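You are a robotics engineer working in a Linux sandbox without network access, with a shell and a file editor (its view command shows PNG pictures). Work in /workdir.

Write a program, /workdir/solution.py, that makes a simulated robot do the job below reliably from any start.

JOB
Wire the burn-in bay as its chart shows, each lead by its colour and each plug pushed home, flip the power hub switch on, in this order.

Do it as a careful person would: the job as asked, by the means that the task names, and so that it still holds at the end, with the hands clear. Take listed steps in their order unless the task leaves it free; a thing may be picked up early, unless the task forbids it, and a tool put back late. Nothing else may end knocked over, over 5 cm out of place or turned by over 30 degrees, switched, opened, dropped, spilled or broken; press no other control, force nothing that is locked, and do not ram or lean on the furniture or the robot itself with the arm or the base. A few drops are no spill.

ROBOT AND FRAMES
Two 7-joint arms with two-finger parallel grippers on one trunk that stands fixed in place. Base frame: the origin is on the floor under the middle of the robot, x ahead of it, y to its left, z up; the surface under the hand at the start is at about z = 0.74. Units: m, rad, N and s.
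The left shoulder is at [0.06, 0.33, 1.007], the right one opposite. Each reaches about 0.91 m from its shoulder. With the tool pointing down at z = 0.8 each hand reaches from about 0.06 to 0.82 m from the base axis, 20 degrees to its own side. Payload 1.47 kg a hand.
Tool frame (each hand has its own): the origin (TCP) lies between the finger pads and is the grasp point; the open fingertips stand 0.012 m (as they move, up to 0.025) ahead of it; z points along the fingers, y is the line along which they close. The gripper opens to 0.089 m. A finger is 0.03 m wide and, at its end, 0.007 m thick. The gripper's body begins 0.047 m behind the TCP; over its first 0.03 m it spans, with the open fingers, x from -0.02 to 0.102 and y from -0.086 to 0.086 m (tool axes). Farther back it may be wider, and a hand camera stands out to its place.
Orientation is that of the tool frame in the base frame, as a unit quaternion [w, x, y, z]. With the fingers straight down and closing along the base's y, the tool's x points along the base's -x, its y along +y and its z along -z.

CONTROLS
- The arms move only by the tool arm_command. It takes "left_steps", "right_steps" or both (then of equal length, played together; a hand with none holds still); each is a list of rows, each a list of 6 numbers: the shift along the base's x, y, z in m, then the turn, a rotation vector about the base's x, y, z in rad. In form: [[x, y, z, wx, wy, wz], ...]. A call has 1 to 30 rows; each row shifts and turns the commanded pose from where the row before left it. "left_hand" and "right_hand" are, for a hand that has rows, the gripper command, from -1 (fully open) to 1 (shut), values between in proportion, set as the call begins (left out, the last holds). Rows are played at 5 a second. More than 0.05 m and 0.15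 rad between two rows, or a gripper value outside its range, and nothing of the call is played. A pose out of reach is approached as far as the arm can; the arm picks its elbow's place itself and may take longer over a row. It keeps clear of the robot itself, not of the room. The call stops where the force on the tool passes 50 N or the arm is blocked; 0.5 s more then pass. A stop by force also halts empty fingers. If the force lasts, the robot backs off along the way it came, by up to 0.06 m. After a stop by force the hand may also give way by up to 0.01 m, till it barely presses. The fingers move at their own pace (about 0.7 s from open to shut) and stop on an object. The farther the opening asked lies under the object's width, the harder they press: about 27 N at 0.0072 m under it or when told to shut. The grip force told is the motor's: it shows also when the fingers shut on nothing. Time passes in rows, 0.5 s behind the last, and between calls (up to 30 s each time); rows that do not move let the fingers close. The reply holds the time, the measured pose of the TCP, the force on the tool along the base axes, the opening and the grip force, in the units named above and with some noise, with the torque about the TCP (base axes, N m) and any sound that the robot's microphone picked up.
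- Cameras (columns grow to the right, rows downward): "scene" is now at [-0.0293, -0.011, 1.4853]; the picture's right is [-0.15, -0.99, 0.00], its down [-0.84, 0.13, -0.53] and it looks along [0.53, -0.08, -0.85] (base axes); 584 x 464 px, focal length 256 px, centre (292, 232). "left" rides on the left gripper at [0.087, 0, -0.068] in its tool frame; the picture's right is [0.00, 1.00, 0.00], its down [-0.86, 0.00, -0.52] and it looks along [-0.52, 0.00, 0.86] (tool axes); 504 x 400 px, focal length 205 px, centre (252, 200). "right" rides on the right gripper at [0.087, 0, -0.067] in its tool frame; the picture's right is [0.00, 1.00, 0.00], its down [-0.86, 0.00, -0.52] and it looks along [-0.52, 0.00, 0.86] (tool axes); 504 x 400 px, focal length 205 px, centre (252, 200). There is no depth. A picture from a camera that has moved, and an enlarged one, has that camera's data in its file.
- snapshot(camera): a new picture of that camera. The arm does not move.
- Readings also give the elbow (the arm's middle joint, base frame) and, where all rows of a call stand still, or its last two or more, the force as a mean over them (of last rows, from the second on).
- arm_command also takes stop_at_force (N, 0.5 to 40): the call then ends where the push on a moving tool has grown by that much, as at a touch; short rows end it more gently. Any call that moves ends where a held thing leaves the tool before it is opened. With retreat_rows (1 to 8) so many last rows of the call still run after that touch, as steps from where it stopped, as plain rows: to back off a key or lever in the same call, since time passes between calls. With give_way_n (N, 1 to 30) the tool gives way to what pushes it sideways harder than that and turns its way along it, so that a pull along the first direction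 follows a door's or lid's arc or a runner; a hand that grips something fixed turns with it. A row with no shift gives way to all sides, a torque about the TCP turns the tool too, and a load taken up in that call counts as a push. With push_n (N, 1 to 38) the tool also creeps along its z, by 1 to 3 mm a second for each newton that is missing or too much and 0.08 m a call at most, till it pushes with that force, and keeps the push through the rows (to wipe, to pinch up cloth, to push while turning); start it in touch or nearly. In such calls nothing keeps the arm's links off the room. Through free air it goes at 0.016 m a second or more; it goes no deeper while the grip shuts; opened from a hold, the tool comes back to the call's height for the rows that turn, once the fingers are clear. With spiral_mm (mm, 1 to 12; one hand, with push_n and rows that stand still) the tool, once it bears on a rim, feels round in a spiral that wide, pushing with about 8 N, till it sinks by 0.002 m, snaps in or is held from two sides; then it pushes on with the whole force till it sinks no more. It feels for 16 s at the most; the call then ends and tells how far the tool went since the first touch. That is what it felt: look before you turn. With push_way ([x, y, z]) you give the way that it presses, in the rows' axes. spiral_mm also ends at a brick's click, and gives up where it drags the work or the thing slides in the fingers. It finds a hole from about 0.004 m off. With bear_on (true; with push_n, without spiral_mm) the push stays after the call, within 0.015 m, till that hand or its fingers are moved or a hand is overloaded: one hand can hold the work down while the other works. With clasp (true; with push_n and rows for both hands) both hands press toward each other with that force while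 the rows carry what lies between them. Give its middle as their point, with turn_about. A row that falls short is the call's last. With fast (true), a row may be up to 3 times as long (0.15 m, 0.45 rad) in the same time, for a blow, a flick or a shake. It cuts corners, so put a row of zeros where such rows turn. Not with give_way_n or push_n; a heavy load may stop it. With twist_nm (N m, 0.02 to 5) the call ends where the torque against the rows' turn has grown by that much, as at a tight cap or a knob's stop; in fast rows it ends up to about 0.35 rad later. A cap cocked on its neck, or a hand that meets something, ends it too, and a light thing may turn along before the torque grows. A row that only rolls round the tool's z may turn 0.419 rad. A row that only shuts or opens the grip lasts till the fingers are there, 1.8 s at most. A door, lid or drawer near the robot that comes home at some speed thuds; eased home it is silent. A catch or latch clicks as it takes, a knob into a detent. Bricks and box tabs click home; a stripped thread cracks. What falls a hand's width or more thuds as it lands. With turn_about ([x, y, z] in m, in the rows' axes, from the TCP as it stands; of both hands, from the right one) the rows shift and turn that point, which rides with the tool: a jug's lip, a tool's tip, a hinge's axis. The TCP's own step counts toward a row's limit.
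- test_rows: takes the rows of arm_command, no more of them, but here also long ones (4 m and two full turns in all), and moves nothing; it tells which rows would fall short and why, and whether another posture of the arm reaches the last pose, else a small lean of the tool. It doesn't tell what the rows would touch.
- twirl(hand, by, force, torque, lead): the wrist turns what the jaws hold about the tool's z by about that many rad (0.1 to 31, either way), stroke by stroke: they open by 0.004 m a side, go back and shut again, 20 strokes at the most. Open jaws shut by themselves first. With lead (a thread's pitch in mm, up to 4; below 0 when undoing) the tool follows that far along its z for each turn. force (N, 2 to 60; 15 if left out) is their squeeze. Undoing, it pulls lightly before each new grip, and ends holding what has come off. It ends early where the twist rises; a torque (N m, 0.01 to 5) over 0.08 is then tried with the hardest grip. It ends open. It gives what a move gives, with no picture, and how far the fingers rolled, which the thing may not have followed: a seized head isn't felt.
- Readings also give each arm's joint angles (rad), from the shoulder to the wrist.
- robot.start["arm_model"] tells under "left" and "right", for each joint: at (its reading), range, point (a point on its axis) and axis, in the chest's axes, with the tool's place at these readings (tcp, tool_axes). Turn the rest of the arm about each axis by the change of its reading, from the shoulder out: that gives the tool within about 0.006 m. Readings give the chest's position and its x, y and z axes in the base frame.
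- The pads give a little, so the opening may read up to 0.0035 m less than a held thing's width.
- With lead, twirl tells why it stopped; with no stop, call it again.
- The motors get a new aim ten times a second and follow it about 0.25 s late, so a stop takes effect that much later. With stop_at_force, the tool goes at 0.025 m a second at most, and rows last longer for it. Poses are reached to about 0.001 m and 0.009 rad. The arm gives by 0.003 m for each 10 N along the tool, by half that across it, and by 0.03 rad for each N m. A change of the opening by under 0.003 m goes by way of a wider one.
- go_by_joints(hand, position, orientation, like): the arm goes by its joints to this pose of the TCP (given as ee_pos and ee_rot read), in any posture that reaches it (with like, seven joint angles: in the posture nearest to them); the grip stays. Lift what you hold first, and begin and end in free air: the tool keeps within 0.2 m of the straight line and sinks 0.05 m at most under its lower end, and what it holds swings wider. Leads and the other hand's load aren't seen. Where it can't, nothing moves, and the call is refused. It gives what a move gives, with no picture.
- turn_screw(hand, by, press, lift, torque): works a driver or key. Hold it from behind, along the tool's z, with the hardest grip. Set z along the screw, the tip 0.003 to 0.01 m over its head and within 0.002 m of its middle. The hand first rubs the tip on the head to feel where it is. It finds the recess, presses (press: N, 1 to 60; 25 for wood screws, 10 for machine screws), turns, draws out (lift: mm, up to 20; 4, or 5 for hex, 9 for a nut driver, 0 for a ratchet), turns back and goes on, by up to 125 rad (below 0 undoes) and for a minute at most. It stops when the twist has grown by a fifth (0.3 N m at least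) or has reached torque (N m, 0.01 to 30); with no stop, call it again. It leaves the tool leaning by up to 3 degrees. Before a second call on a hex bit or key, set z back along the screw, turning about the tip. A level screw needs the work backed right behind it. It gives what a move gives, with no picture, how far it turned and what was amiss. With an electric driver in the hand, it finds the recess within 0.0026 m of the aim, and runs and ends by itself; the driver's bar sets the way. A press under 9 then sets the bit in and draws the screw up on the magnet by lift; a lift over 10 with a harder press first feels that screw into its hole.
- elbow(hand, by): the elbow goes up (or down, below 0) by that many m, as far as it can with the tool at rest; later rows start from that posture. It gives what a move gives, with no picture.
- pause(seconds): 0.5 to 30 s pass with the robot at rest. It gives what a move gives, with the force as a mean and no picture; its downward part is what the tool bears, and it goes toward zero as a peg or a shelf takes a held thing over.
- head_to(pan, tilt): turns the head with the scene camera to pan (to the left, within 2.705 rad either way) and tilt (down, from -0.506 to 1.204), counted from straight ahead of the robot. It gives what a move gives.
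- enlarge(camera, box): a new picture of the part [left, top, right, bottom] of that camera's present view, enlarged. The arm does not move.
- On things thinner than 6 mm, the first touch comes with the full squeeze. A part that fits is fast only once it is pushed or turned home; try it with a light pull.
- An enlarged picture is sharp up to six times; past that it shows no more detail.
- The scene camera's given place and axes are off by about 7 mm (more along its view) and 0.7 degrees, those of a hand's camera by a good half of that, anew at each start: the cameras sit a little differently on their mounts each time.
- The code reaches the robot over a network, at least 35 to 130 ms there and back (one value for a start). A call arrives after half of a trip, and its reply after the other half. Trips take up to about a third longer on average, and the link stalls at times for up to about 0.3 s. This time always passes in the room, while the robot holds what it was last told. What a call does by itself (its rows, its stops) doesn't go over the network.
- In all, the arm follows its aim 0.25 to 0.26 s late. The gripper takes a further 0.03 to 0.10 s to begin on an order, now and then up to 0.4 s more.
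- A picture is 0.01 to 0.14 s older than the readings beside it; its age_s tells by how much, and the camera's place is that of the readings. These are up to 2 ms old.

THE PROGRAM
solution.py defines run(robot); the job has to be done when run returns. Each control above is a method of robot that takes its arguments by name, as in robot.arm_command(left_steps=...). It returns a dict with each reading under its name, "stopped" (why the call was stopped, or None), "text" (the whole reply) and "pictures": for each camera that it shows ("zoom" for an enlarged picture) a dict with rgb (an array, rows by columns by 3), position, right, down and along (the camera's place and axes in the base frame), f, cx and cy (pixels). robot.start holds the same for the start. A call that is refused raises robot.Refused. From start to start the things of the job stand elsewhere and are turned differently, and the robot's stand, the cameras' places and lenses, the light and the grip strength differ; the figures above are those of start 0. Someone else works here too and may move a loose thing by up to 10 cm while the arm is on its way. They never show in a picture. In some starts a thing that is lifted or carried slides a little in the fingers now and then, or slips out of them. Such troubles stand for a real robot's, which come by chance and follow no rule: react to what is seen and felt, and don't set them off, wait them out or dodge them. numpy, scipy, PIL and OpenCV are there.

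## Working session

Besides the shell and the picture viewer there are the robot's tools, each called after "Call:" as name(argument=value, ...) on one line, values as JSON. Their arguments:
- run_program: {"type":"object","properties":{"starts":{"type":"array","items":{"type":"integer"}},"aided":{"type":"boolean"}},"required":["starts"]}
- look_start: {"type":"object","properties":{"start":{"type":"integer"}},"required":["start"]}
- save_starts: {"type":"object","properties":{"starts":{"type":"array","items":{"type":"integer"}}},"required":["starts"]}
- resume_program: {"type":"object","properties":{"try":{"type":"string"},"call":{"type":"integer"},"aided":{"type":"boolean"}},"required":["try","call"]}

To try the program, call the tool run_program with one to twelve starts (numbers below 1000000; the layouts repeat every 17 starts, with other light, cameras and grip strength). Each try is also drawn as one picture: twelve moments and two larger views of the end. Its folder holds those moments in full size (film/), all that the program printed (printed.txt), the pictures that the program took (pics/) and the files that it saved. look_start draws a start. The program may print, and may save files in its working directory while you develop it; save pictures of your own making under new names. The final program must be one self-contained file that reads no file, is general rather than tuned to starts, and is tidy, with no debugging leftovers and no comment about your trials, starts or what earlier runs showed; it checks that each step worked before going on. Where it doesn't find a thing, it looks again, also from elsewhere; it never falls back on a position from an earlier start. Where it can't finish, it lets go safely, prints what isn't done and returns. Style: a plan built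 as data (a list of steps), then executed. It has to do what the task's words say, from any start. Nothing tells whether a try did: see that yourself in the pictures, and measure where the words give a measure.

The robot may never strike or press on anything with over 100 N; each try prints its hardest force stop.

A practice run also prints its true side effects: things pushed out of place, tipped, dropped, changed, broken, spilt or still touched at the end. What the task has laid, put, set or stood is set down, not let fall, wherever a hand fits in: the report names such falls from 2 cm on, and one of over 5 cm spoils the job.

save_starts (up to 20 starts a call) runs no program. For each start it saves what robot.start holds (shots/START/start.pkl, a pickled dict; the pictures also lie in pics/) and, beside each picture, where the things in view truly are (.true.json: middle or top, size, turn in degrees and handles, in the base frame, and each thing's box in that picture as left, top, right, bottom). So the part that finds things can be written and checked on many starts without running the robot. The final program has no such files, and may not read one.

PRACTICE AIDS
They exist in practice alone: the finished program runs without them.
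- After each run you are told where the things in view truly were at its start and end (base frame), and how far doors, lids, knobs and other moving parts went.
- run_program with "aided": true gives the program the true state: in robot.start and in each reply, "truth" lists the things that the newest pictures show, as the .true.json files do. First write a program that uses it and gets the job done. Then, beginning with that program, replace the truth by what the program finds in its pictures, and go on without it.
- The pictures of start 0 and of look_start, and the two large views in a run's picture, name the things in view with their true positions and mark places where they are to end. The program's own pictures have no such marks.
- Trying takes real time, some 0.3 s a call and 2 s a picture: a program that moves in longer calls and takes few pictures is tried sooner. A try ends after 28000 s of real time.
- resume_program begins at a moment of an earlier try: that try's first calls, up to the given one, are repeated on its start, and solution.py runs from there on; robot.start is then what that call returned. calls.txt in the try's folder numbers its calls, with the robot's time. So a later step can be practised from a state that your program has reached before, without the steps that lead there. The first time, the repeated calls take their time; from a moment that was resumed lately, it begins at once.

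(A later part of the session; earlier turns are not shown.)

```bash
cd /workdir; ls -R runs/003_start0; cat runs/003_start0/calls.txt; head -c 5000 runs/003_start0/printed.txt
```

```text
runs/003_start0:
calls.txt
film
film.png
pics
printed.txt
solution.py

runs/003_start0/film:
00_0s.png
01_0s.png
02_3s.png
03_3s.png
04_3s.png
05_3s.png
06_9s.png
07_9s.png
08_9s.png
09_9s.png
10_9s.png
11_9s.png

runs/003_start0/pics:
000_left.json
000_left.png
000_right.json
000_right.png
000_scene.json
000_scene.png
003_scene.json
003_scene.png
004_zoom.json
004_zoom.png
005_zoom.json
005_zoom.png
006_zoom.json
006_zoom.png
008_right.json
008_right.png
009_zoom.json
009_zoom.png
011_right.json
011_right.png
012_zoom.json
012_zoom.png
015_right.json
015_right.png
016_zoom.json
016_zoom.png
1 2.1 s arm_command
2 3.1 s arm_command
3 3.2 s snapshot
4 3.3 s enlarge
5 3.3 s enlarge
6 3.4 s enlarge
7 5.5 s arm_command
8 5.6 s snapshot
9 5.7 s enlarge
10 7.0 s arm_command
11 7.1 s snapshot
12 7.1 s enlarge
13 8.5 s arm_command
14 8.5 s snapshot
15 8.6 s enlarge
time: 2.1
left_ee_pos: [0.3505, 0.301, 1.0981]
left_ee_rot: [0.0, 0.0, 1.0, -0.001]
left_wrist_force: [-1.1, 0.5, -0.1]
left_torque: [0.0, 0.02, 0.0]
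left_finger_gap: 0.0887
left_finger_force: 0.0
left_joint angles: [0.51, -0.656, -0.272, 2.213, -0.164, 1.566, -2.85]
left_elbow: [-0.0496, 0.4098, 1.2698]
right_ee_pos: [0.4312, -0.2458, 1.0725]
right_ee_rot: [0.0, 0.0, 1.0, 0.0]
right_wrist_force: [0.3, -0.2, -0.3]
right_torque: [0.0, 0.0, -0.03]
right_finger_gap: 0.0889
right_finger_force: 0.1
right_joint angles: [0.49, -0.342, -0.222, 2.073, -0.075, 1.403, -2.848]
right_elbow: [0.0191, -0.3616, 1.2971]
left joints allow a turn about the tool's z of: [1.571, -6.283]
chest position: [0.0001, -0.0001, 1.0072]
chest axes: [[1.0, 0.0001, 0.0], [-0.0001, 1.0, 0.0], [0.0, 0.0, 1.0]]
head pan, tilt: [-0.15, 1.009] []
time: 3.1
left_ee_pos: [0.3507, 0.3005, 1.0981]
left_ee_rot: [0.0, 0.001, 1.0, 0.0]
left_wrist_force: [0.2, 0.1, -0.1]
left_torque: [0.01, 0.0, 0.03]
left_finger_gap: 0.0887
left_finger_force: 0.1
left_joint angles: [0.51, -0.654, -0.271, 2.211, -0.164, 1.566, -2.848]
left_elbow: [-0.0496, 0.4098, 1.2698]
right_ee_pos: [0.4084, -0.2615, 1.082]
right_ee_rot: [0.001, 0.001, 1.0, 0.0]
right_wrist_force: [-0.2, -0.9, -0.9]
right_torque: [-0.03, -0.02, -0.01]
right_finger_gap: 0.0889
right_finger_force: 0.0
right_joint angles: [0.478, -0.431, -0.223, 2.119, -0.094, 1.445, -2.854]
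right_elbow: [-0.0011, -0.3765, 1.2955]
right joints allow a turn about the tool's z of: [6.283, -1.396]
the right forearm leant on something, up to 36 N
chest position: [0.0, 0.0003, 1.0072]
chest axes: [[1.0, 0.0, 0.0001], [0.0, 1.0, -0.0004], [-0.0001, 0.0004, 1.0]]
head pan, tilt: [-0.15, 1.009]
stops so far: 1
stopped in row 3 (right hand): the arm was blocked; the commanded pose is now the measured one []
taken
3.87 times; it has an f, cx and cy of its own {'position': array([-0.0294, -0.0104,  1.4853]), 'right': array([-1.491e-01, -9.888e-01,  4.000e-04]), 'down': array([-0.8364,  0.1259, -0.5335]), 'along': array([ 0.5275, -0.0799, -0.8458]), 'f': 990.5, 'cx': 299.7, 'cy': 665.1, 'age_s': 0.021} (464, 584, 3)
time: 5.5
left_ee_pos: [0.3507, 0.3003, 1.0984]
left_ee_rot: [0.0, 0.0, 1.0, 0.0]
left_wrist_force: [-0.2, 0.7, -0.5]
left_torque: [0.01, -0.01, 0.02]
left_finger_gap: 0.0887
left_finger_force: 0.0
left_joint angles: [0.51, -0.654, -0.271, 2.213, -0.164, 1.566, -2.848]
left_elbow: [-0.0496, 0.4098, 1.2698]
right_ee_pos: [0.4705, -0.2017, 0.7987]
right_ee_rot: [0.001, 0.0, 1.0, -0.002]
right_wrist_force: [-0.1, 0.3, 0.9]
right_torque: [-0.02, 0.02, 0.03]
right_finger_gap: 0.0889
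right_finger_force: 0.0
right_joint angles: [0.515, 0.168, -0.208, 2.389, 0.054, 0.588, -2.875]
right_elbow: [0.1534, -0.2904, 1.2872]
right joints allow a turn about the tool's z of: [6.283, -0.175]
the right forearm leant on something, up to 16 N
chest position: [0.0, -0.0001, 1.0072]
chest axes: [[1.0, 0.0, 0.0001], [0.0, 1.0, 0.0], [-0.0001, 0.0, 1.0]]
head pan, tilt: [-0.15, 1.009]
stops so far: 1 []
2.00 times; it has an f, cx and cy of its own {'position': array([ 0.3823, -0.2017,  0.8647]), 'right': array([ 7.0e-04,  1.0e+00, -6.1e-03]), 'down': array([0.8557, 0.0026, 0.5175]), 'along': array([ 0.5175, -0.0056, -0.8557]), 'f': 410.0, 'cx': 252.0, 'cy': 100.0, 'age_s': 0.021} (400, 504, 3)
time: 7.0
left_ee_pos: [0.3507, 0.3001, 1.0986]
left_ee_rot: [0.0, 0.0, 1.0, 0.0]
left_wrist_force: [0.1, -0.8, -0.4]
left_torque: [0.01, -0.01, 0.01]
left_finger_gap: 0.0887
left_finger_force: 0.0
left_joint angles: [0.51, -0.654, -0.271, 2.211, -0.164, 1.567, -2.847]
left_elbow: [-0.0496, 0.4098, 1.2698]
right_ee_pos: [0.4686, -0.0772, 0.8009]
right_ee_rot: [0.002, 0.001, 1.0, 0.001]
right_wrist_force: [0.2, -0.4, -1.3]
right_torque: [0.01, 0.01, 0.01]
right_finger_gap: 0.0889
right_finger_force: 0.0
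right_joint angles: [0.644, 0.291, -0.091, 2.199, 0.042, 0.649, -2.616]
right_elbow: [0.1692, -0.2525, 1.2714]
right joints allow a turn about the tool's z of: [6.283, -0.524]
chest position: [0.0001, -0.0001, 1.0072]
chest axes: [[1.0, 0.0, 0.0], [0.0, 1.0, 0.0], [0.0, 0.0, 1.0]]
head pan, tilt: [-0.15, 1.009]
stops so far: 1 []
time: 8.5
left_ee_pos: [0.3507, 0.3001, 1.0986]
left_ee_rot: [0.0, 0.0, 1.0, 0.0]
left_wrist_force: [0.1, -1.1, -0.7]
left_torque: [-0.01, -0.01, -0.01]
left_finger_gap: 0.0887
left_finger_force: 0.0
left_joint angles: [0.51, -0.654, -0.271, 2.211, -0.164, 1.567, -2.847]
left_elbow: [-0.0496, 0.4098, 1.2698]
right_ee_pos: [0.4696, 0.0571, 0.7991]
right_ee_rot: [-0.001, 0.0, 1.0, 0.0]
right_wrist_force: [0.4, -0.5, 0.0]
right_torque: [0.03, 0.0, 0.06]
right_finger_gap: 0.0889
right_finger_force: 0.1
right_joint angles: [0.805, 0.524, -0.052, 1.838, 0.037, 0.782, -2.409]
right_elbow: [0.1956, -0.1944, 1.2313]
right joints allow a turn about the tool's z of: [6.109, -1.222]
chest position: [0.0001, -0.0001, 1.0072]
chest axes: [[1.0, 0.0, 0.0], [0.0, 1.0, 0.0], [0.0, 0.0, 1.0]]
head pan, tilt: [-0.15, 1.009]
stops so far: 1 []
[{'n
```

View /workdir/runs/003_start0/film.png

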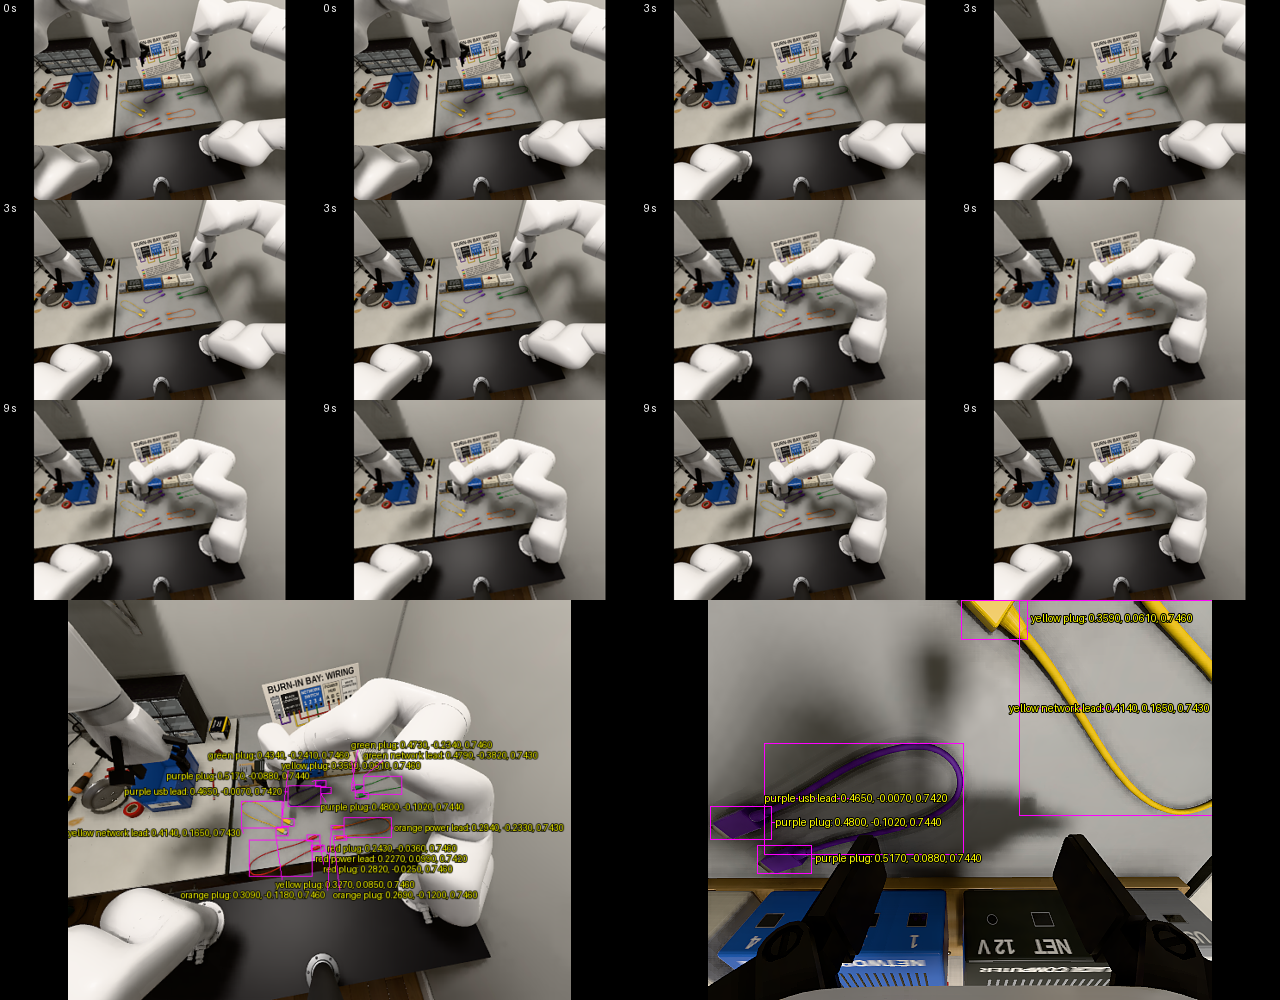

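```bash
cd /workdir; cat > dev/grid.py <<'E'
import sys,cv2,numpy as np
out=sys.argv[1]; cols=int(sys.argv[2]); fs=sys.argv[3:]
ims=[cv2.imread(f) for f in fs]
H=max(i.shape[0] for i in ims);W=max(i.shape[1] for i in ims)
ims2=[]
for i,f in zip(ims,fs):
    c=np.zeros((H,W,3),np.uint8);c[:i.shape[0],:i.shape[1]]=i
    cv2.putText(c,f.split('/')[-1][:-4],(4,16),0,0.5,(0,255,255),1)
    ims2.append(c)
while len(ims2)%cols: ims2.append(ims2[0]*0)
cv2.imwrite(out,np.vstack([np.hstack(ims2[k:k+cols]) for k in range(0,len(ims2),cols)]))
E
cd runs/003_start0/pics; python3 /workdir/dev/grid.py /workdir/dev/g.png 3 003_scene.png 004_zoom.png 005_zoom.png 006_zoom.png 008_right.png 009_zoom.png 011_right.png 012_zoom.png 016_zoom.png
```

```text
(no output)
```

View /workdir/dev/g.png

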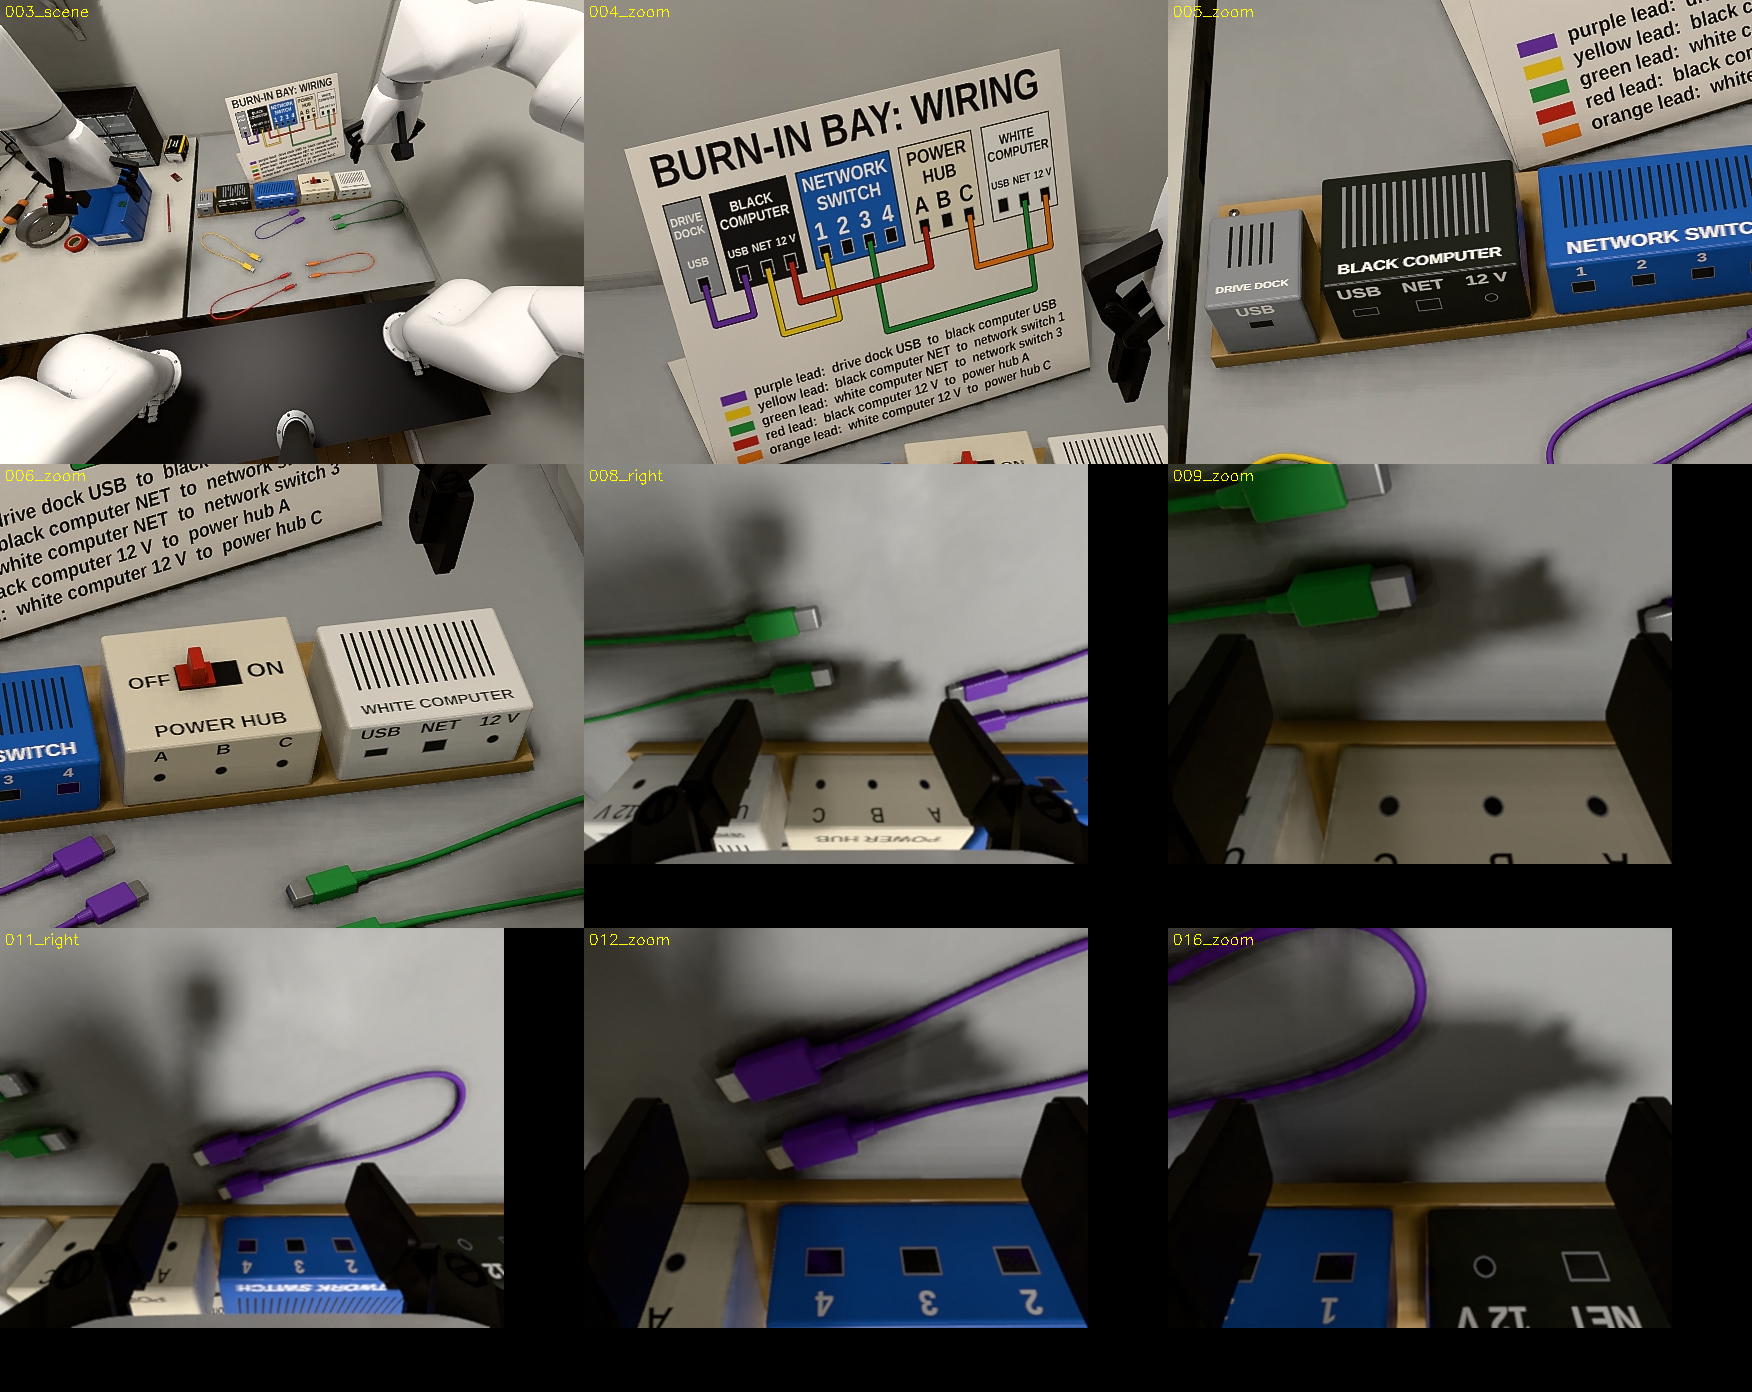

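```bash
cd /workdir
cat > dev/kin.py <<'E'
import numpy as np,pickle
from scipy.spatial.transform import Rotation as Rot
from scipy.optimize import least_squares
d=pickle.load(open('/workdir/shots/0/start.pkl','rb'))
def fk(hand,q):
    m=d['arm_model'][hand]; R=np.eye(3);t=np.zeros(3);pts=[];ax=[]
    for p,a,q0,qq in zip(m['point'],m['axis'],m['at'],q):
        p=np.array(p);a=np.array(a)/np.linalg.norm(a)
        pts.append(R@p+t);ax.append(R@a)
        Ri=Rot.from_rotvec(a*(qq-q0)).as_matrix()
        t=R@(p-Ri@p)+t;R=R@Ri
    c=np.array([0,0,1.0072])
    return R@np.array(m['tcp'])+t+c,R@np.array(m['tool_axes']).T,np.array(pts)+c,np.array(ax)
def tool(yaw,lean=0):
    return Rot.from_euler('z',yaw).as_matrix()@Rot.from_euler('y',-lean).as_matrix()@np.diag([1.,-1,-1])
def ik(hand,p,R,j3=0):
    rg=np.array(d['arm_model'][hand]['range'])
    def f(q):
        P,RR,_,_=fk(hand,q)
        return np.r_[P-p,0.3*Rot.from_matrix(RR@R.T).as_rotvec(),0.02*(q[2]-j3)]
    s=least_squares(f,[0.3,0.2,j3,2,0,0.8,0],bounds=(rg[:,0],rg[:,1]))
    return s.x,np.linalg.norm(s.fun[:6])
if __name__=='__main__':
    np.set_printoptions(precision=3,suppress=True)
    c=d['pictures']['scene']
    def bp(u,v,z=0.74):
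        r=c['along']+c['right']*(u-c['cx'])/c['f']+c['down']*(v-c['cy'])/c['f']
        return c['position']+r*(z-c['position'][2])/r[2]
    for uv in [(437,281),(405,210),(186,318),(197,140),(360,122),(245,182),(344,155)]: print(uv,bp(*uv))
    for p in [(0.23,0.02),(0.26,-0.08),(0.26,-0.2),(0.3,-0.27),(0.35,-0.12),(0.45,-0.24),(0.53,-0.33),(0.64,-0.38),(0.64,-0.1),(0.64,0.0),(0.64,0.05),(0.64,.17),(0.53,0.17)]:
      for z in (0.766,0.86):
        for h in ['right','left']:
            q,e=ik(h,np.array([*p,z]),tool(0))
            print(p,z,h[0],q,round(e,3),fk(h,q)[2][3],end=' | ')
        print()
E
python3 dev/kin.py
```

```text
(437, 281) [ 0.193 -0.495  0.74 ]
(405, 210) [ 0.468 -0.502  0.74 ]
(186, 318) [0.195 0.259 0.74 ]
(197, 140) [0.977 0.264 0.74 ]
(360, 122) [ 0.994 -0.49   0.74 ]
(245, 182) [0.692 0.067 0.74 ]
(344, 155) [ 0.784 -0.357  0.74 ]
(0.23, 0.02) 0.766 r [1.119 0.152 0.    2.546 0.    0.443 1.118] 0.0 [ 0.102 -0.244  1.289] | (0.23, 0.02) 0.766 l [ 1.069  0.062  0.     2.672 -0.     0.408  1.069] 0.0 [0.094 0.268 1.296] | 
(0.23, 0.02) 0.86 r [ 1.119 -0.101  0.     2.491  0.     0.752  1.119] 0.0 [ 0.07  -0.31   1.304] | (0.23, 0.02) 0.86 l [ 1.069 -0.22   0.     2.611 -0.     0.75   1.069] 0.0 [0.054 0.341 1.305] | 
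(0.26, -0.08) 0.766 r [ 0.896 -0.028  0.     2.786  0.     0.383  0.896] 0.0 [ 0.088 -0.295  1.302] | (0.26, -0.08) 0.766 l [ 1.117  0.315  0.     2.298 -0.     0.528  1.117] 0.0 [0.122 0.204 1.27 ] | 
(0.26, -0.08) 0.86 r [ 0.896 -0.341  0.     2.72  -0.     0.762  0.896] 0.0 [ 0.03  -0.368  1.301] | (0.26, -0.08) 0.86 l [ 1.117  0.104  0.     2.249 -0.     0.789  1.117] 0.0 [0.096 0.256 1.293] | 
(0.26, -0.2) 0.766 r [ 0.576 -0.297  0.     3.062  0.     0.377  0.576] 0.0 [ 0.03  -0.349  1.303] | (0.26, -0.2) 0.766 l [ 1.21   0.594  0.     1.833 -0.     0.715  1.21 ] 0.0 [0.133 0.136 1.221] | 
(0.26, -0.2) 0.86 r [ 0.576 -0.712  0.     2.968 -0.     0.886  0.576] 0.0 [-0.067 -0.413  1.263] | (0.26, -0.2) 0.86 l [ 1.21   0.432  0.     1.785 -0.     0.925  1.21 ] 0.0 [0.12  0.171 1.251] | 
(0.3, -0.27) 0.766 r [ 0.245 -0.262 -0.     3.032  0.     0.371  0.245] 0.0 [ 0.036 -0.336  1.304] | (0.3, -0.27) 0.766 l [ 1.19   0.84   0.     1.398 -0.     0.904  1.19 ] 0.0 [0.154 0.095 1.164] | 
(0.3, -0.27) 0.86 r [ 0.245 -0.665 -0.     2.942 -0.     0.864  0.245] 0.0 [-0.075 -0.364  1.27 ] | (0.3, -0.27) 0.86 l [ 1.19   0.708  0.     1.341 -0.     1.093  1.19 ] 0.0 [0.146 0.116 1.196] | 
(0.35, -0.12) 0.766 r [0.627 0.073 0.    2.656 0.    0.412 0.627] 0.0 [ 0.12  -0.287  1.296] | (0.35, -0.12) 0.766 l [ 0.998  0.511  0.     1.975 -0.     0.656  0.998] 0.0 [0.162 0.171 1.237] | 
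(0.35, -0.12) 0.86 r [ 0.627 -0.204  0.     2.596  0.     0.749  0.627] 0.0 [ 0.054 -0.335  1.305] | (0.35, -0.12) 0.86 l [ 0.998  0.337  0.     1.927 -0.     0.877  0.998] 0.0 [0.139 0.207 1.266] | 
(0.45, -0.24) 0.766 r [ 0.227  0.179 -0.     2.506  0.     0.456  0.227] 0.0 [ 0.161 -0.307  1.286] | (0.45, -0.24) 0.766 l [ 0.971  1.029 -0.     1.054 -0.     1.059  0.971] 0.0 [0.217 0.1   1.113] | 
(0.45, -0.24) 0.86 r [ 0.227 -0.066 -0.     2.452  0.     0.755  0.227] 0.0 [ 0.092 -0.323  1.303] | (0.45, -0.24) 0.86 l [ 0.971  0.923 -0.     0.971 -0.     1.248  0.971] 0.0 [0.21  0.111 1.142] | 
(0.53, -0.33) 0.766 r [ 0.     0.348 -0.     2.245  0.     0.548 -0.   ] 0.0 [ 0.209 -0.33   1.265] | (0.53, -0.33) 0.766 l [ 0.952  1.403  0.002  0.4   -0.002  1.202  0.952] 0.067 [0.233 0.088 1.004] | 
(0.53, -0.33) 0.86 r [ 0.     0.145 -0.     2.196  0.     0.801 -0.   ] 0.0 [ 0.154 -0.33   1.29 ] | (0.53, -0.33) 0.86 l [ 0.952  1.271  0.001  0.4   -0.002  1.321  0.952] 0.071 [0.231 0.089 1.043] | 
(0.64, -0.38) 0.766 r [-0.086  0.638 -0.     1.757  0.     0.747 -0.086] 0.0 [ 0.276 -0.349  1.211] | (0.64, -0.38) 0.766 l [ 0.886  1.428  0.002  0.4   -0.003  1.023  0.886] 0.152 [0.248 0.1   0.997] | 
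(0.64, -0.38) 0.86 r [-0.086  0.482 -0.     1.708  0.     0.951 -0.086] 0.0 [ 0.242 -0.346  1.242] | (0.64, -0.38) 0.86 l [ 0.885  1.309  0.003  0.4   -0.003  1.125  0.886] 0.154 [0.248 0.1   1.032] | 
(0.64, -0.1) 0.766 r [ 0.378  0.764 -0.     1.534  0.     0.844  0.377] 0.0 [ 0.284 -0.241  1.182] | (0.64, -0.1) 0.766 l [ 0.638  1.284  0.     0.585 -0.     1.272  0.638] 0.0 [0.298 0.154 1.04 ] | 
(0.64, -0.1) 0.86 r [ 0.378  0.624 -0.     1.481  0.     1.037  0.377] 0.0 [ 0.259 -0.251  1.214] | (0.64, -0.1) 0.86 l [ 0.638  1.241  0.     0.4   -0.     1.493  0.638] 0.004 [0.296 0.155 1.052] | 
(0.64, 0.0) 0.766 r [0.517 0.921 0.    1.251 0.    0.97  0.517] 0.0 [ 0.29  -0.199  1.143] | (0.64, 0.0) 0.766 l [ 0.517  0.921  0.     1.251 -0.     0.97   0.517] 0.0 [0.29  0.199 1.143] | 
(0.64, 0.0) 0.86 r [0.517 0.799 0.    1.186 0.    1.156 0.517] 0.0 [ 0.274 -0.208  1.174] | (0.64, 0.0) 0.86 l [ 0.517  0.799  0.     1.186 -0.     1.156  0.517] 0.0 [0.274 0.208 1.174] | 
(0.64, 0.05) 0.766 r [0.58  1.045 0.    1.026 0.    1.071 0.58 ] 0.0 [ 0.294 -0.177  1.109] | (0.64, 0.05) 0.766 l [ 0.45   0.832  0.     1.412 -0.     0.898  0.45 ] 0.0 [0.287 0.22  1.166] | 
(0.64, 0.05) 0.86 r [0.58  0.941 0.    0.94  0.    1.261 0.58 ] 0.0 [ 0.284 -0.183  1.137] | (0.64, 0.05) 0.86 l [ 0.45   0.7    0.     1.355 -0.     1.087  0.45 ] 0.0 [0.266 0.23  1.198] | 
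(0.64, 0.17) 0.766 r [ 0.711  1.393  0.     0.4   -0.     1.282  0.712] 0.032 [ 0.285 -0.136  1.007] | (0.64, 0.17) 0.766 l [ 0.269  0.694 -0.     1.657 -0.     0.79   0.269] 0.0 [0.28  0.269 1.199] | 
(0.64, 0.17) 0.86 r [ 0.711  1.256  0.     0.4   -0.     1.407  0.712] 0.037 [ 0.283 -0.138  1.048] | (0.64, 0.17) 0.86 l [ 0.269  0.546 -0.     1.607 -0.     0.989  0.269] 0.0 [0.25  0.278 1.23 ] | 
(0.53, 0.17) 0.766 r [0.816 1.007 0.    1.095 0.    1.04  0.816] 0.0 [ 0.249 -0.129  1.119] | (0.53, 0.17) 0.766 l [ 0.328  0.413 -0.     2.139 -0.     0.589  0.328] 0.0 [0.217 0.277 1.254] | 
(0.53, 0.17) 0.86 r [0.816 0.897 0.    1.017 0.    1.228 0.816] 0.0 [ 0.239 -0.139  1.149] | (0.53, 0.17) 0.86 l [ 0.328  0.222 -0.     2.091 -0.     0.828  0.328] 0.0 [0.17  0.293 1.281] | 
```

```bash
cd /workdir; cat > dev/lib0.py <<'E'
import numpy as np, pickle, cv2, time
from scipy.spatial.transform import Rotation as Rot
from scipy.optimize import least_squares
np.set_printoptions(precision=4,suppress=True,linewidth=200)
def rotm(q): return Rot.from_quat([q[1],q[2],q[3],q[0]]).as_matrix()
def quat(R): return [float(v) for v in np.roll(Rot.from_matrix(R).as_quat(),1)]
def tool(yaw=0,lean=0,roll=0):
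    return Rot.from_euler('ZYX',[yaw,-lean,roll]).as_matrix()@np.diag([1.,-1,-1])
class B:
    def __init__(s,robot):
        s.robot=robot; s.r=robot.start; s.cmd={h:s.pose(h) for h in('left','right')}
    def pose(s,h): return np.array(s.r[h+'_ee_pos']),rotm(s.r[h+'_ee_rot'])
    def show(s,h,tag=''):
        r=s.r
        extra=[l for l in r['text'].split('\n') if not l.startswith(('left_','right_','chest','head','time','left joints','right joints'))]
        print(tag,r['time'],h[0],r[h+'_ee_pos'],r[h+'_ee_rot'],'F',r[h+'_wrist_force'],'T',r[h+'_torque'],'gap',r[h+'_finger_gap'],r[h+'_finger_force'],'q',r[h+'_joint angles'],'el',r[h+'_elbow'],extra)
    def jump(s,h,p,R,like):
        s.r=s.robot.go_by_joints(hand=h,position=[float(v) for v in p],orientation=quat(R),like=like)
        s.cmd[h]=(np.array(p,float),R); s.show(h,'jump')
    def go(s,h,p,R=None,grip=None,step=0.04,still=0,**kw):
        p0,R0=s.cmd[h]; R=R0 if R is None else R
        d=np.array(p)-p0; w=Rot.from_matrix(R@R0.T).as_rotvec()
        n=int(max(np.linalg.norm(d)/step,np.linalg.norm(w)/0.12))+1
        if grip is not None: kw[h+'_hand']=grip
        s.r=s.robot.arm_command(**{h+'_steps':[list(np.r_[d,w]/n)]*n+[[0]*6]*still},**kw)
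        s.cmd[h]=s.pose(h) if s.r['stopped'] else (np.array(p,float),R)
        s.show(h,'go')
    def snap(s,h,box=None):
        s.r=s.robot.snapshot(camera=h) if box is None else s.robot.enlarge(camera=h,box=box)
        return s.r['pictures'][h if box is None else 'zoom']
E
cat dev/lib0.py > solution.py; cat >> solution.py <<'E'
def run(robot):
    b=B(robot)
    b.jump('right',[0.45,-0.30,1.05],tool(),[0.05,-0.3,0,2.1,0,1.3,0.05])
    b.jump('left',[0.40,0.33,1.05],tool(),[0.05,-0.3,0,2.1,0,1.3,0.05])
    b.r=robot.head_to(pan=-0.15,tilt=0.95)
    b.snap('scene')
    def view(h,target,dist,yaw,lean,roll=0,zoom=True):
        R=tool(yaw,lean,roll)
        ray=R@np.array([-0.3,0,0.954])
        cam=np.array(target)-ray*dist
        b.go(h,cam-R@np.array([0.087,0,-0.068]),R,still=3)
        b.snap(h)
        if zoom: b.snap(h,[126,50,378,250])
    for y in (-0.27,-0.16,-0.04,0.08):
        view('right',[0.56,y,0.775],0.19,0.0 if y<-0.1 else 0.3,1.05)
    view('right',[0.56,-0.1,0.775],0.22,0.7,0.9)
    view('right',[0.56,-0.2,0.775],0.22,-0.3,0.9)
    view('right',[0.56,-0.17,0.775],0.22,0,0.9,0.4)
    view('right',[0.59,-0.17,0.8],0.2,0,0.3)
    view('right',[0.59,-0.04,0.8],0.2,0,0.3)
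    for p,yaw in (([0.434,-0.241],1.745),([0.48,-0.102],-1.2),([0.309,-0.118],1.62)):
        R=tool(yaw)
        b.go('right',[*p,0.85],R); b.go('right',[*p,0.80],R,grip=0.3,still=3)
        b.snap('right'); b.snap('right',[189,130,315,230])
        b.go('right',[*p,0.85],R)
        b.go('right',[0.45,-0.2,0.87],tool(0.3))
    for g in (-1,-0.5,0,0.3,0.5,0.6,0.7,0.8,1):
        b.go('right',[0.45,-0.2,0.87],grip=g)
E
```

```text
(no output)
```

Call:
run_program(starts=[0])

```text
start 0: the program ran to its end; ended at 68 s after 58 calls; force stops 0; side effects: none; picture: runs/004_start0/film.png
truly, at the start (base frame, m): purple usb lead middle [0.465, -0.007, 0.742]; purple plug middle [0.48, -0.102, 0.744], turned -159.0 degrees; purple plug middle [0.517, -0.088, 0.744], turned -159.0 degrees; yellow network lead middle [0.414, 0.165, 0.743]; yellow plug middle [0.327, 0.085, 0.746], turned 142.0 degrees; yellow plug middle [0.359, 0.061, 0.746], turned 142.0 degrees; green network lead middle [0.479, -0.382, 0.743]; green plug middle [0.434, -0.241, 0.746], turned 10.0 degrees; green plug middle [0.473, -0.234, 0.746], turned 10.0 degrees; red power lead middle [0.227, 0.099, 0.742]; red plug middle [0.243, -0.036, 0.746], turned -165.0 degrees; red plug middle [0.282, -0.025, 0.746], turned -165.0 degrees; orange power lead middle [0.294, -0.233, 0.743]; orange plug middle [0.269, -0.12, 0.746], turned 3.0 degrees; orange plug middle [0.309, -0.118, 0.746], turned 3.0 degrees; power hub switch middle [0.597, -0.172, 0.813], slid to 0.0 (shut 0.0, open 0.016)
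truly, at the end (base frame, m): purple usb lead middle [0.465, -0.007, 0.742]; purple plug middle [0.48, -0.102, 0.744], turned -159.0 degrees; purple plug middle [0.517, -0.088, 0.744], turned -159.0 degrees; yellow network lead middle [0.414, 0.165, 0.743]; yellow plug middle [0.327, 0.085, 0.746], turned 142.0 degrees; yellow plug middle [0.359, 0.061, 0.746], turned 142.0 degrees; green network lead middle [0.479, -0.382, 0.743]; green plug middle [0.434, -0.241, 0.746], turned 10.0 degrees; green plug middle [0.473, -0.234, 0.746], turned 10.0 degrees; red power lead middle [0.227, 0.099, 0.742]; red plug middle [0.243, -0.036, 0.746], turned -165.0 degrees; red plug middle [0.282, -0.025, 0.746], turned -165.0 degrees; orange power lead middle [0.294, -0.233, 0.743]; orange plug middle [0.269, -0.12, 0.746], turned 3.0 degrees; orange plug middle [0.309, -0.118, 0.746], turned 3.0 degrees; power hub switch middle [0.597, -0.172, 0.813], slid to 0.0 (shut 0.0, open 0.016)
truly, parts that move: power hub switch slides from 0 (shut) to 16 (open) mm: 0 at the start, 0 to 0 on the way, 0 at the end
5, -0.001] F [0.8, -0.7, 0.6] T [-0.01, 0.03, -0.05] gap 0.0307 0.0 q [1.25, -0.337, -0.559, 2.704, -0.269, 0.747, -0.705] el [0.068, -0.3917, 1.2988] ['the right forearm leant on something, up to 25 N', 'stops so far: 1']
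go 59.1 r [0.4509, -0.2003, 0.8714] [-0.001, 0.989, 0.148, 0.002] F [0.3, 0.0, 0.8] T [0.01, -0.01, 0.04] gap 0.0307 0.1 q [0.958, -0.068, -0.635, 2.402, -0.054, 0.792, 0.065] el [0.0962, -0.3284, 1.3012] ['the right forearm leant on something, up to 25 N', 'stops so far: 1']
go 60.3 r [0.4505, -0.2004, 0.8712] [0.0, 0.989, 0.148, 0.002] F [-0.2, -0.6, -0.1] T [0.02, 0.02, 0.05] gap 0.0886 0.0 q [0.956, -0.07, -0.634, 2.403, -0.056, 0.791, 0.066] el [0.0962, -0.3284, 1.3012] ['stops so far: 1']
go 61.4 r [0.4505, -0.2004, 0.8712] [0.0, 0.989, 0.148, 0.002] F [-0.1, -0.5, -0.4] T [0.01, -0.01, 0.03] gap 0.0664 0.1 q [0.956, -0.07, -0.634, 2.403, -0.056, 0.791, 0.066] el [0.0962, -0.3284, 1.3012] ['stops so far: 1']
go 62.4 r [0.4505, -0.2004, 0.8712] [0.0, 0.989, 0.148, 0.002] F [-0.9, 0.2, -0.7] T [0.02, 0.0, 0.02] gap 0.0442 0.1 q [0.956, -0.07, -0.634, 2.403, -0.056, 0.791, 0.066] el [0.0962, -0.3284, 1.3012] ['stops so far: 1']
go 63.3 r [0.4505, -0.2004, 0.8712] [0.0, 0.989, 0.148, 0.002] F [-0.9, -0.1, 0.7] T [0.02, -0.02, 0.0] gap 0.0317 0.0 q [0.956, -0.07, -0.634, 2.403, -0.056, 0.791, 0.066] el [0.0962, -0.3284, 1.3012] ['stops so far: 1']
go 64.3 r [0.4505, -0.2004, 0.8712] [0.0, 0.989, 0.148, 0.002] F [0.1, -0.2, -0.2] T [-0.03, 0.03, 0.02] gap 0.0223 0.1 q [0.956, -0.07, -0.634, 2.403, -0.056, 0.791, 0.066] el [0.0962, -0.3284, 1.3012] ['stops so far: 1']
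go 65.3 r [0.4505, -0.2004, 0.8712] [0.0, 0.989, 0.148, 0.002] F [0.7, 0.1, 0.2] T [0.02, -0.01, -0.01] gap 0.0174 0.1 q [0.956, -0.07, -0.634, 2.403, -0.056, 0.791, 0.066] el [0.0962, -0.3284, 1.3012] ['stops so far: 1']
go 66.2 r [0.4505, -0.2004, 0.8712] [0.0, 0.989, 0.148, 0.002] F [-0.2, -0.3, -0.3] T [0.0, 0.05, 0.01] gap 0.0134 0.1 q [0.956, -0.07, -0.634, 2.403, -0.056, 0.791, 0.066] el [0.0962, -0.3284, 1.3012] ['stops so far: 1']
go 67.2 r [0.4505, -0.2004, 0.8712] [0.0, 0.989, 0.148, 0.002] F [-0.4, 0.4, -0.1] T [-0.03, 0.01, 0.01] gap 0.0089 0.0 q [0.956, -0.07, -0.634, 2.403, -0.056, 0.791, 0.066] el [0.0962, -0.3284, 1.3012] ['stops so far: 1']
go 68.1 r [0.4505, -0.2004, 0.8712] [0.0, 0.989, 0.148, 0.002] F [-0.4, 0.8, 0.3] T [0.02, 0.0, 0.0] gap 0.0001 22.0 q [0.956, -0.07, -0.634, 2.403, -0.056, 0.791, 0.066] el [0.0962, -0.3284, 1.3012] ['stops so far: 1']
```

```bash
cd /workdir/runs/004_start0; cut -c1-400 printed.txt | sed -e 's/ F \[[^]]*\] T \[[^]]*\]//' | head -24; cd pics; ls *.png | tr '\n' ' '; z=$(ls *_zoom.png); python3 /workdir/dev/grid.py /workdir/dev/g.png 3 $z
```

```text
jump 4.1 r [0.4498, -0.3003, 1.0496] [-0.001, 1.0, 0.002, 0.0] gap 0.0889 0.1 q [0.016, -0.3, 0.051, 2.11, 0.019, 1.332, 0.056] el [0.0246, -0.3276, 1.3017] []
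jump 7.6 l [0.3999, 0.3299, 1.0501] [0.001, 1.0, 0.001, -0.002] gap 0.0887 0.0 q [0.023, -0.471, -0.019, 2.25, -0.007, 1.367, 0.009] el [-0.0256, 0.3339, 1.2905] []
go 12.4 r [0.4457, -0.2711, 0.8048] [-0.001, 0.865, 0.001, 0.501] gap 0.0889 0.1 q [0.318, 0.672, 0.017, 2.925, 0.29, -1.489, 0.134] el [0.2745, -0.2595, 1.2053] []
go 14.3 r [0.4465, -0.1594, 0.8051] [-0.001, 0.865, 0.001, 0.501] gap 0.0889 0.1 q [0.576, 0.653, 0.255, 2.74, 0.773, -1.326, 0.059] el [0.2366, -0.2004, 1.2053] []
go 16.2 r [0.4519, -0.073, 0.804] [-0.074, 0.855, 0.13, 0.497] gap 0.0889 0.1 q [0.613, 0.66, 0.237, 2.662, 0.532, -1.269, -0.051] el [0.2315, -0.1948, 1.2096] []
go 18.2 r [0.4496, 0.0474, 0.8051] [-0.075, 0.855, 0.131, 0.497] gap 0.0889 0.2 q [0.836, 0.75, 0.305, 2.297, 0.869, -1.122, -0.258] el [0.2094, -0.1463, 1.1842] []
go 20.8 r [0.4642, -0.1817, 0.848] [-0.149, 0.846, 0.309, 0.407] gap 0.0889 0.1 q [-0.061, 0.244, 0.016, 2.824, -0.787, -0.841, 0.063] el [0.1838, -0.3384, 1.2805] []
go 24.0 r [0.4417, -0.1631, 0.8464] [0.065, 0.891, -0.134, 0.429] gap 0.0889 0.1 q [0.698, 0.387, 0.314, 2.555, 1.45, -0.969, -0.293] el [0.17, -0.2181, 1.2587] []
go 26.5 r [0.4434, -0.2257, 0.8404] [-0.178, 0.884, 0.083, 0.425] gap 0.0889 0.0 q [-0.007, 0.307, -0.03, 2.985, -0.489, -1.093, 0.229] el [0.198, -0.3335, 1.2668] []
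go 29.3 r [0.5283, -0.1683, 0.9097] [0.0, 0.989, -0.001, 0.15] gap 0.0889 0.0 q [1.213, -0.012, -0.855, 2.321, -0.216, 0.557, 0.529] el [0.1097, -0.3137, 1.3003] []
go 31.3 r [0.5282, -0.0394, 0.9081] [0.0, 0.989, -0.001, 0.15] gap 0.0889 0.0 q [1.318, 0.239, -0.744, 2.086, -0.016, 0.63, 0.621] el [0.1178, -0.2354, 1.2828] []
go 35.0 r [0.4331, -0.2388, 0.8499] [0.001, 0.641, 0.767, 0.003] gap 0.0889 0.1 q [1.033, -0.14, -0.798, 2.522, -0.15, 0.717, -1.396] el [0.0868, -0.3515, 1.3021] []
go 36.6 r [0.4337, -0.2408, 0.7981] [-0.001, 0.645, 0.764, 0.001] gap 0.0307 0.0 q [1.047, 0.059, -0.805, 2.555, 0.087, 0.546, -1.571] el [0.1185, -0.3023, 1.2964] []
go 37.7 r [0.4335, -0.2413, 0.8484] [0.0, 0.645, 0.764, 0.003] gap 0.0307 0.0 q [1.112, -0.147, -0.885, 2.522, -0.168, 0.717, -1.382] el [0.0936, -0.3589, 1.3019] []
go 40.8 r [0.4494, -0.1998, 0.8688] [0.001, 0.989, 0.146, -0.002] gap 0.0307 0.0 q [1.004, -0.063, -0.677, 2.4, -0.056, 0.796, 0.073] el [0.1, -0.3314, 1.3036] []
go 44.0 r [0.4786, -0.1016, 0.8494] [0.001, 0.824, -0.567, -0.002] gap 0.0307 0.1 q [1.169, 0.239, -0.689, 2.171, 0.216, 0.799, 1.546] el [0.1333, -0.2436, 1.2838] []
go 45.5 r [0.4798, -0.1022, 0.7987] [0.0, 0.825, -0.566, -0.003] gap 0.0307 0.0 q [1.108, 0.358, -0.62, 2.196, 0.335, 0.681, 1.457] el [0.1522, -0.2165, 1.2685] []
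go 46.6 r [0.479, -0.1036, 0.8483] [0.0, 0.825, -0.566, -0.002] gap 0.0307 0.2 q [1.152, 0.236, -0.677, 2.176, 0.213, 0.792, 1.541] el [0.1327, -0.2439, 1.2845] []
go 49.8 r [0.448, -0.1992, 0.8679] [0.0, 0.989, 0.149, 0.002] gap 0.0307 0.1 q [0.977, -0.072, -0.651, 2.416, -0.059, 0.78, 0.072] el [0.0951, -0.3297, 1.3016] []
go 53.6 r [0.3174, -0.113, 0.8482] [0.004, 0.728, 0.686, -0.001] gap 0.0307 0.0 q [1.265, -0.293, -0.578, 2.672, -0.251, 0.735, -0.616] el [0.0733, -0.3799, 1.3005] ['the right forearm leant on something, up to 32 N', 'stops so far: 1', 'stopped in row 12 (right hand): the arm was blocked (forearm on something outside); the commanded pose is now the measu
go 55.1 r [0.3096, -0.1178, 0.7998] [0.001, 0.69, 0.724, -0.001] gap 0.0307 0.1 q [1.304, -0.161, -0.628, 2.745, -0.192, 0.536, -0.775] el [0.0904, -0.3419, 1.3033] ['stops so far: 1']
go 56.2 r [0.3074, -0.1165, 0.8502] [0.002, 0.688, 0.725, -0.001] gap 0.0307 0.0 q [1.25, -0.337, -0.559, 2.704, -0.269, 0.747, -0.705] el [0.068, -0.3917, 1.2988] ['the right forearm leant on something, up to 25 N', 'stops so far: 1']
go 59.1 r [0.4509, -0.2003, 0.8714] [-0.001, 0.989, 0.148, 0.002] gap 0.0307 0.1 q [0.958, -0.068, -0.635, 2.402, -0.054, 0.792, 0.065] el [0.0962, -0.3284, 1.3012] ['the right forearm leant on something, up to 25 N', 'stops so far: 1']
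go 60.3 r [0.4505, -0.2004, 0.8712] [0.0, 0.989, 0.148, 0.002] gap 0.0886 0.0 q [0.956, -0.07, -0.634, 2.403, -0.056, 0.791, 0.066] el [0.0962, -0.3284, 1.3012] ['stops so far: 1']
000_left.png 000_right.png 000_scene.png 005_scene.png 007_right.png 008_zoom.png 011_right.png 012_zoom.png 014_right.png 015_zoom.png 017_right.png 018_zoom.png 021_right.png 022_zoom.png 024_right.png 025_zoom.png 028_right.png 029_zoom.png 031_right.png 032_zoom.png 034_right.png 035_zoom.png 039_right.png 040_zoom.png 046_right.png 047_zoom.png 054_right.png 055_zoom.png 
```

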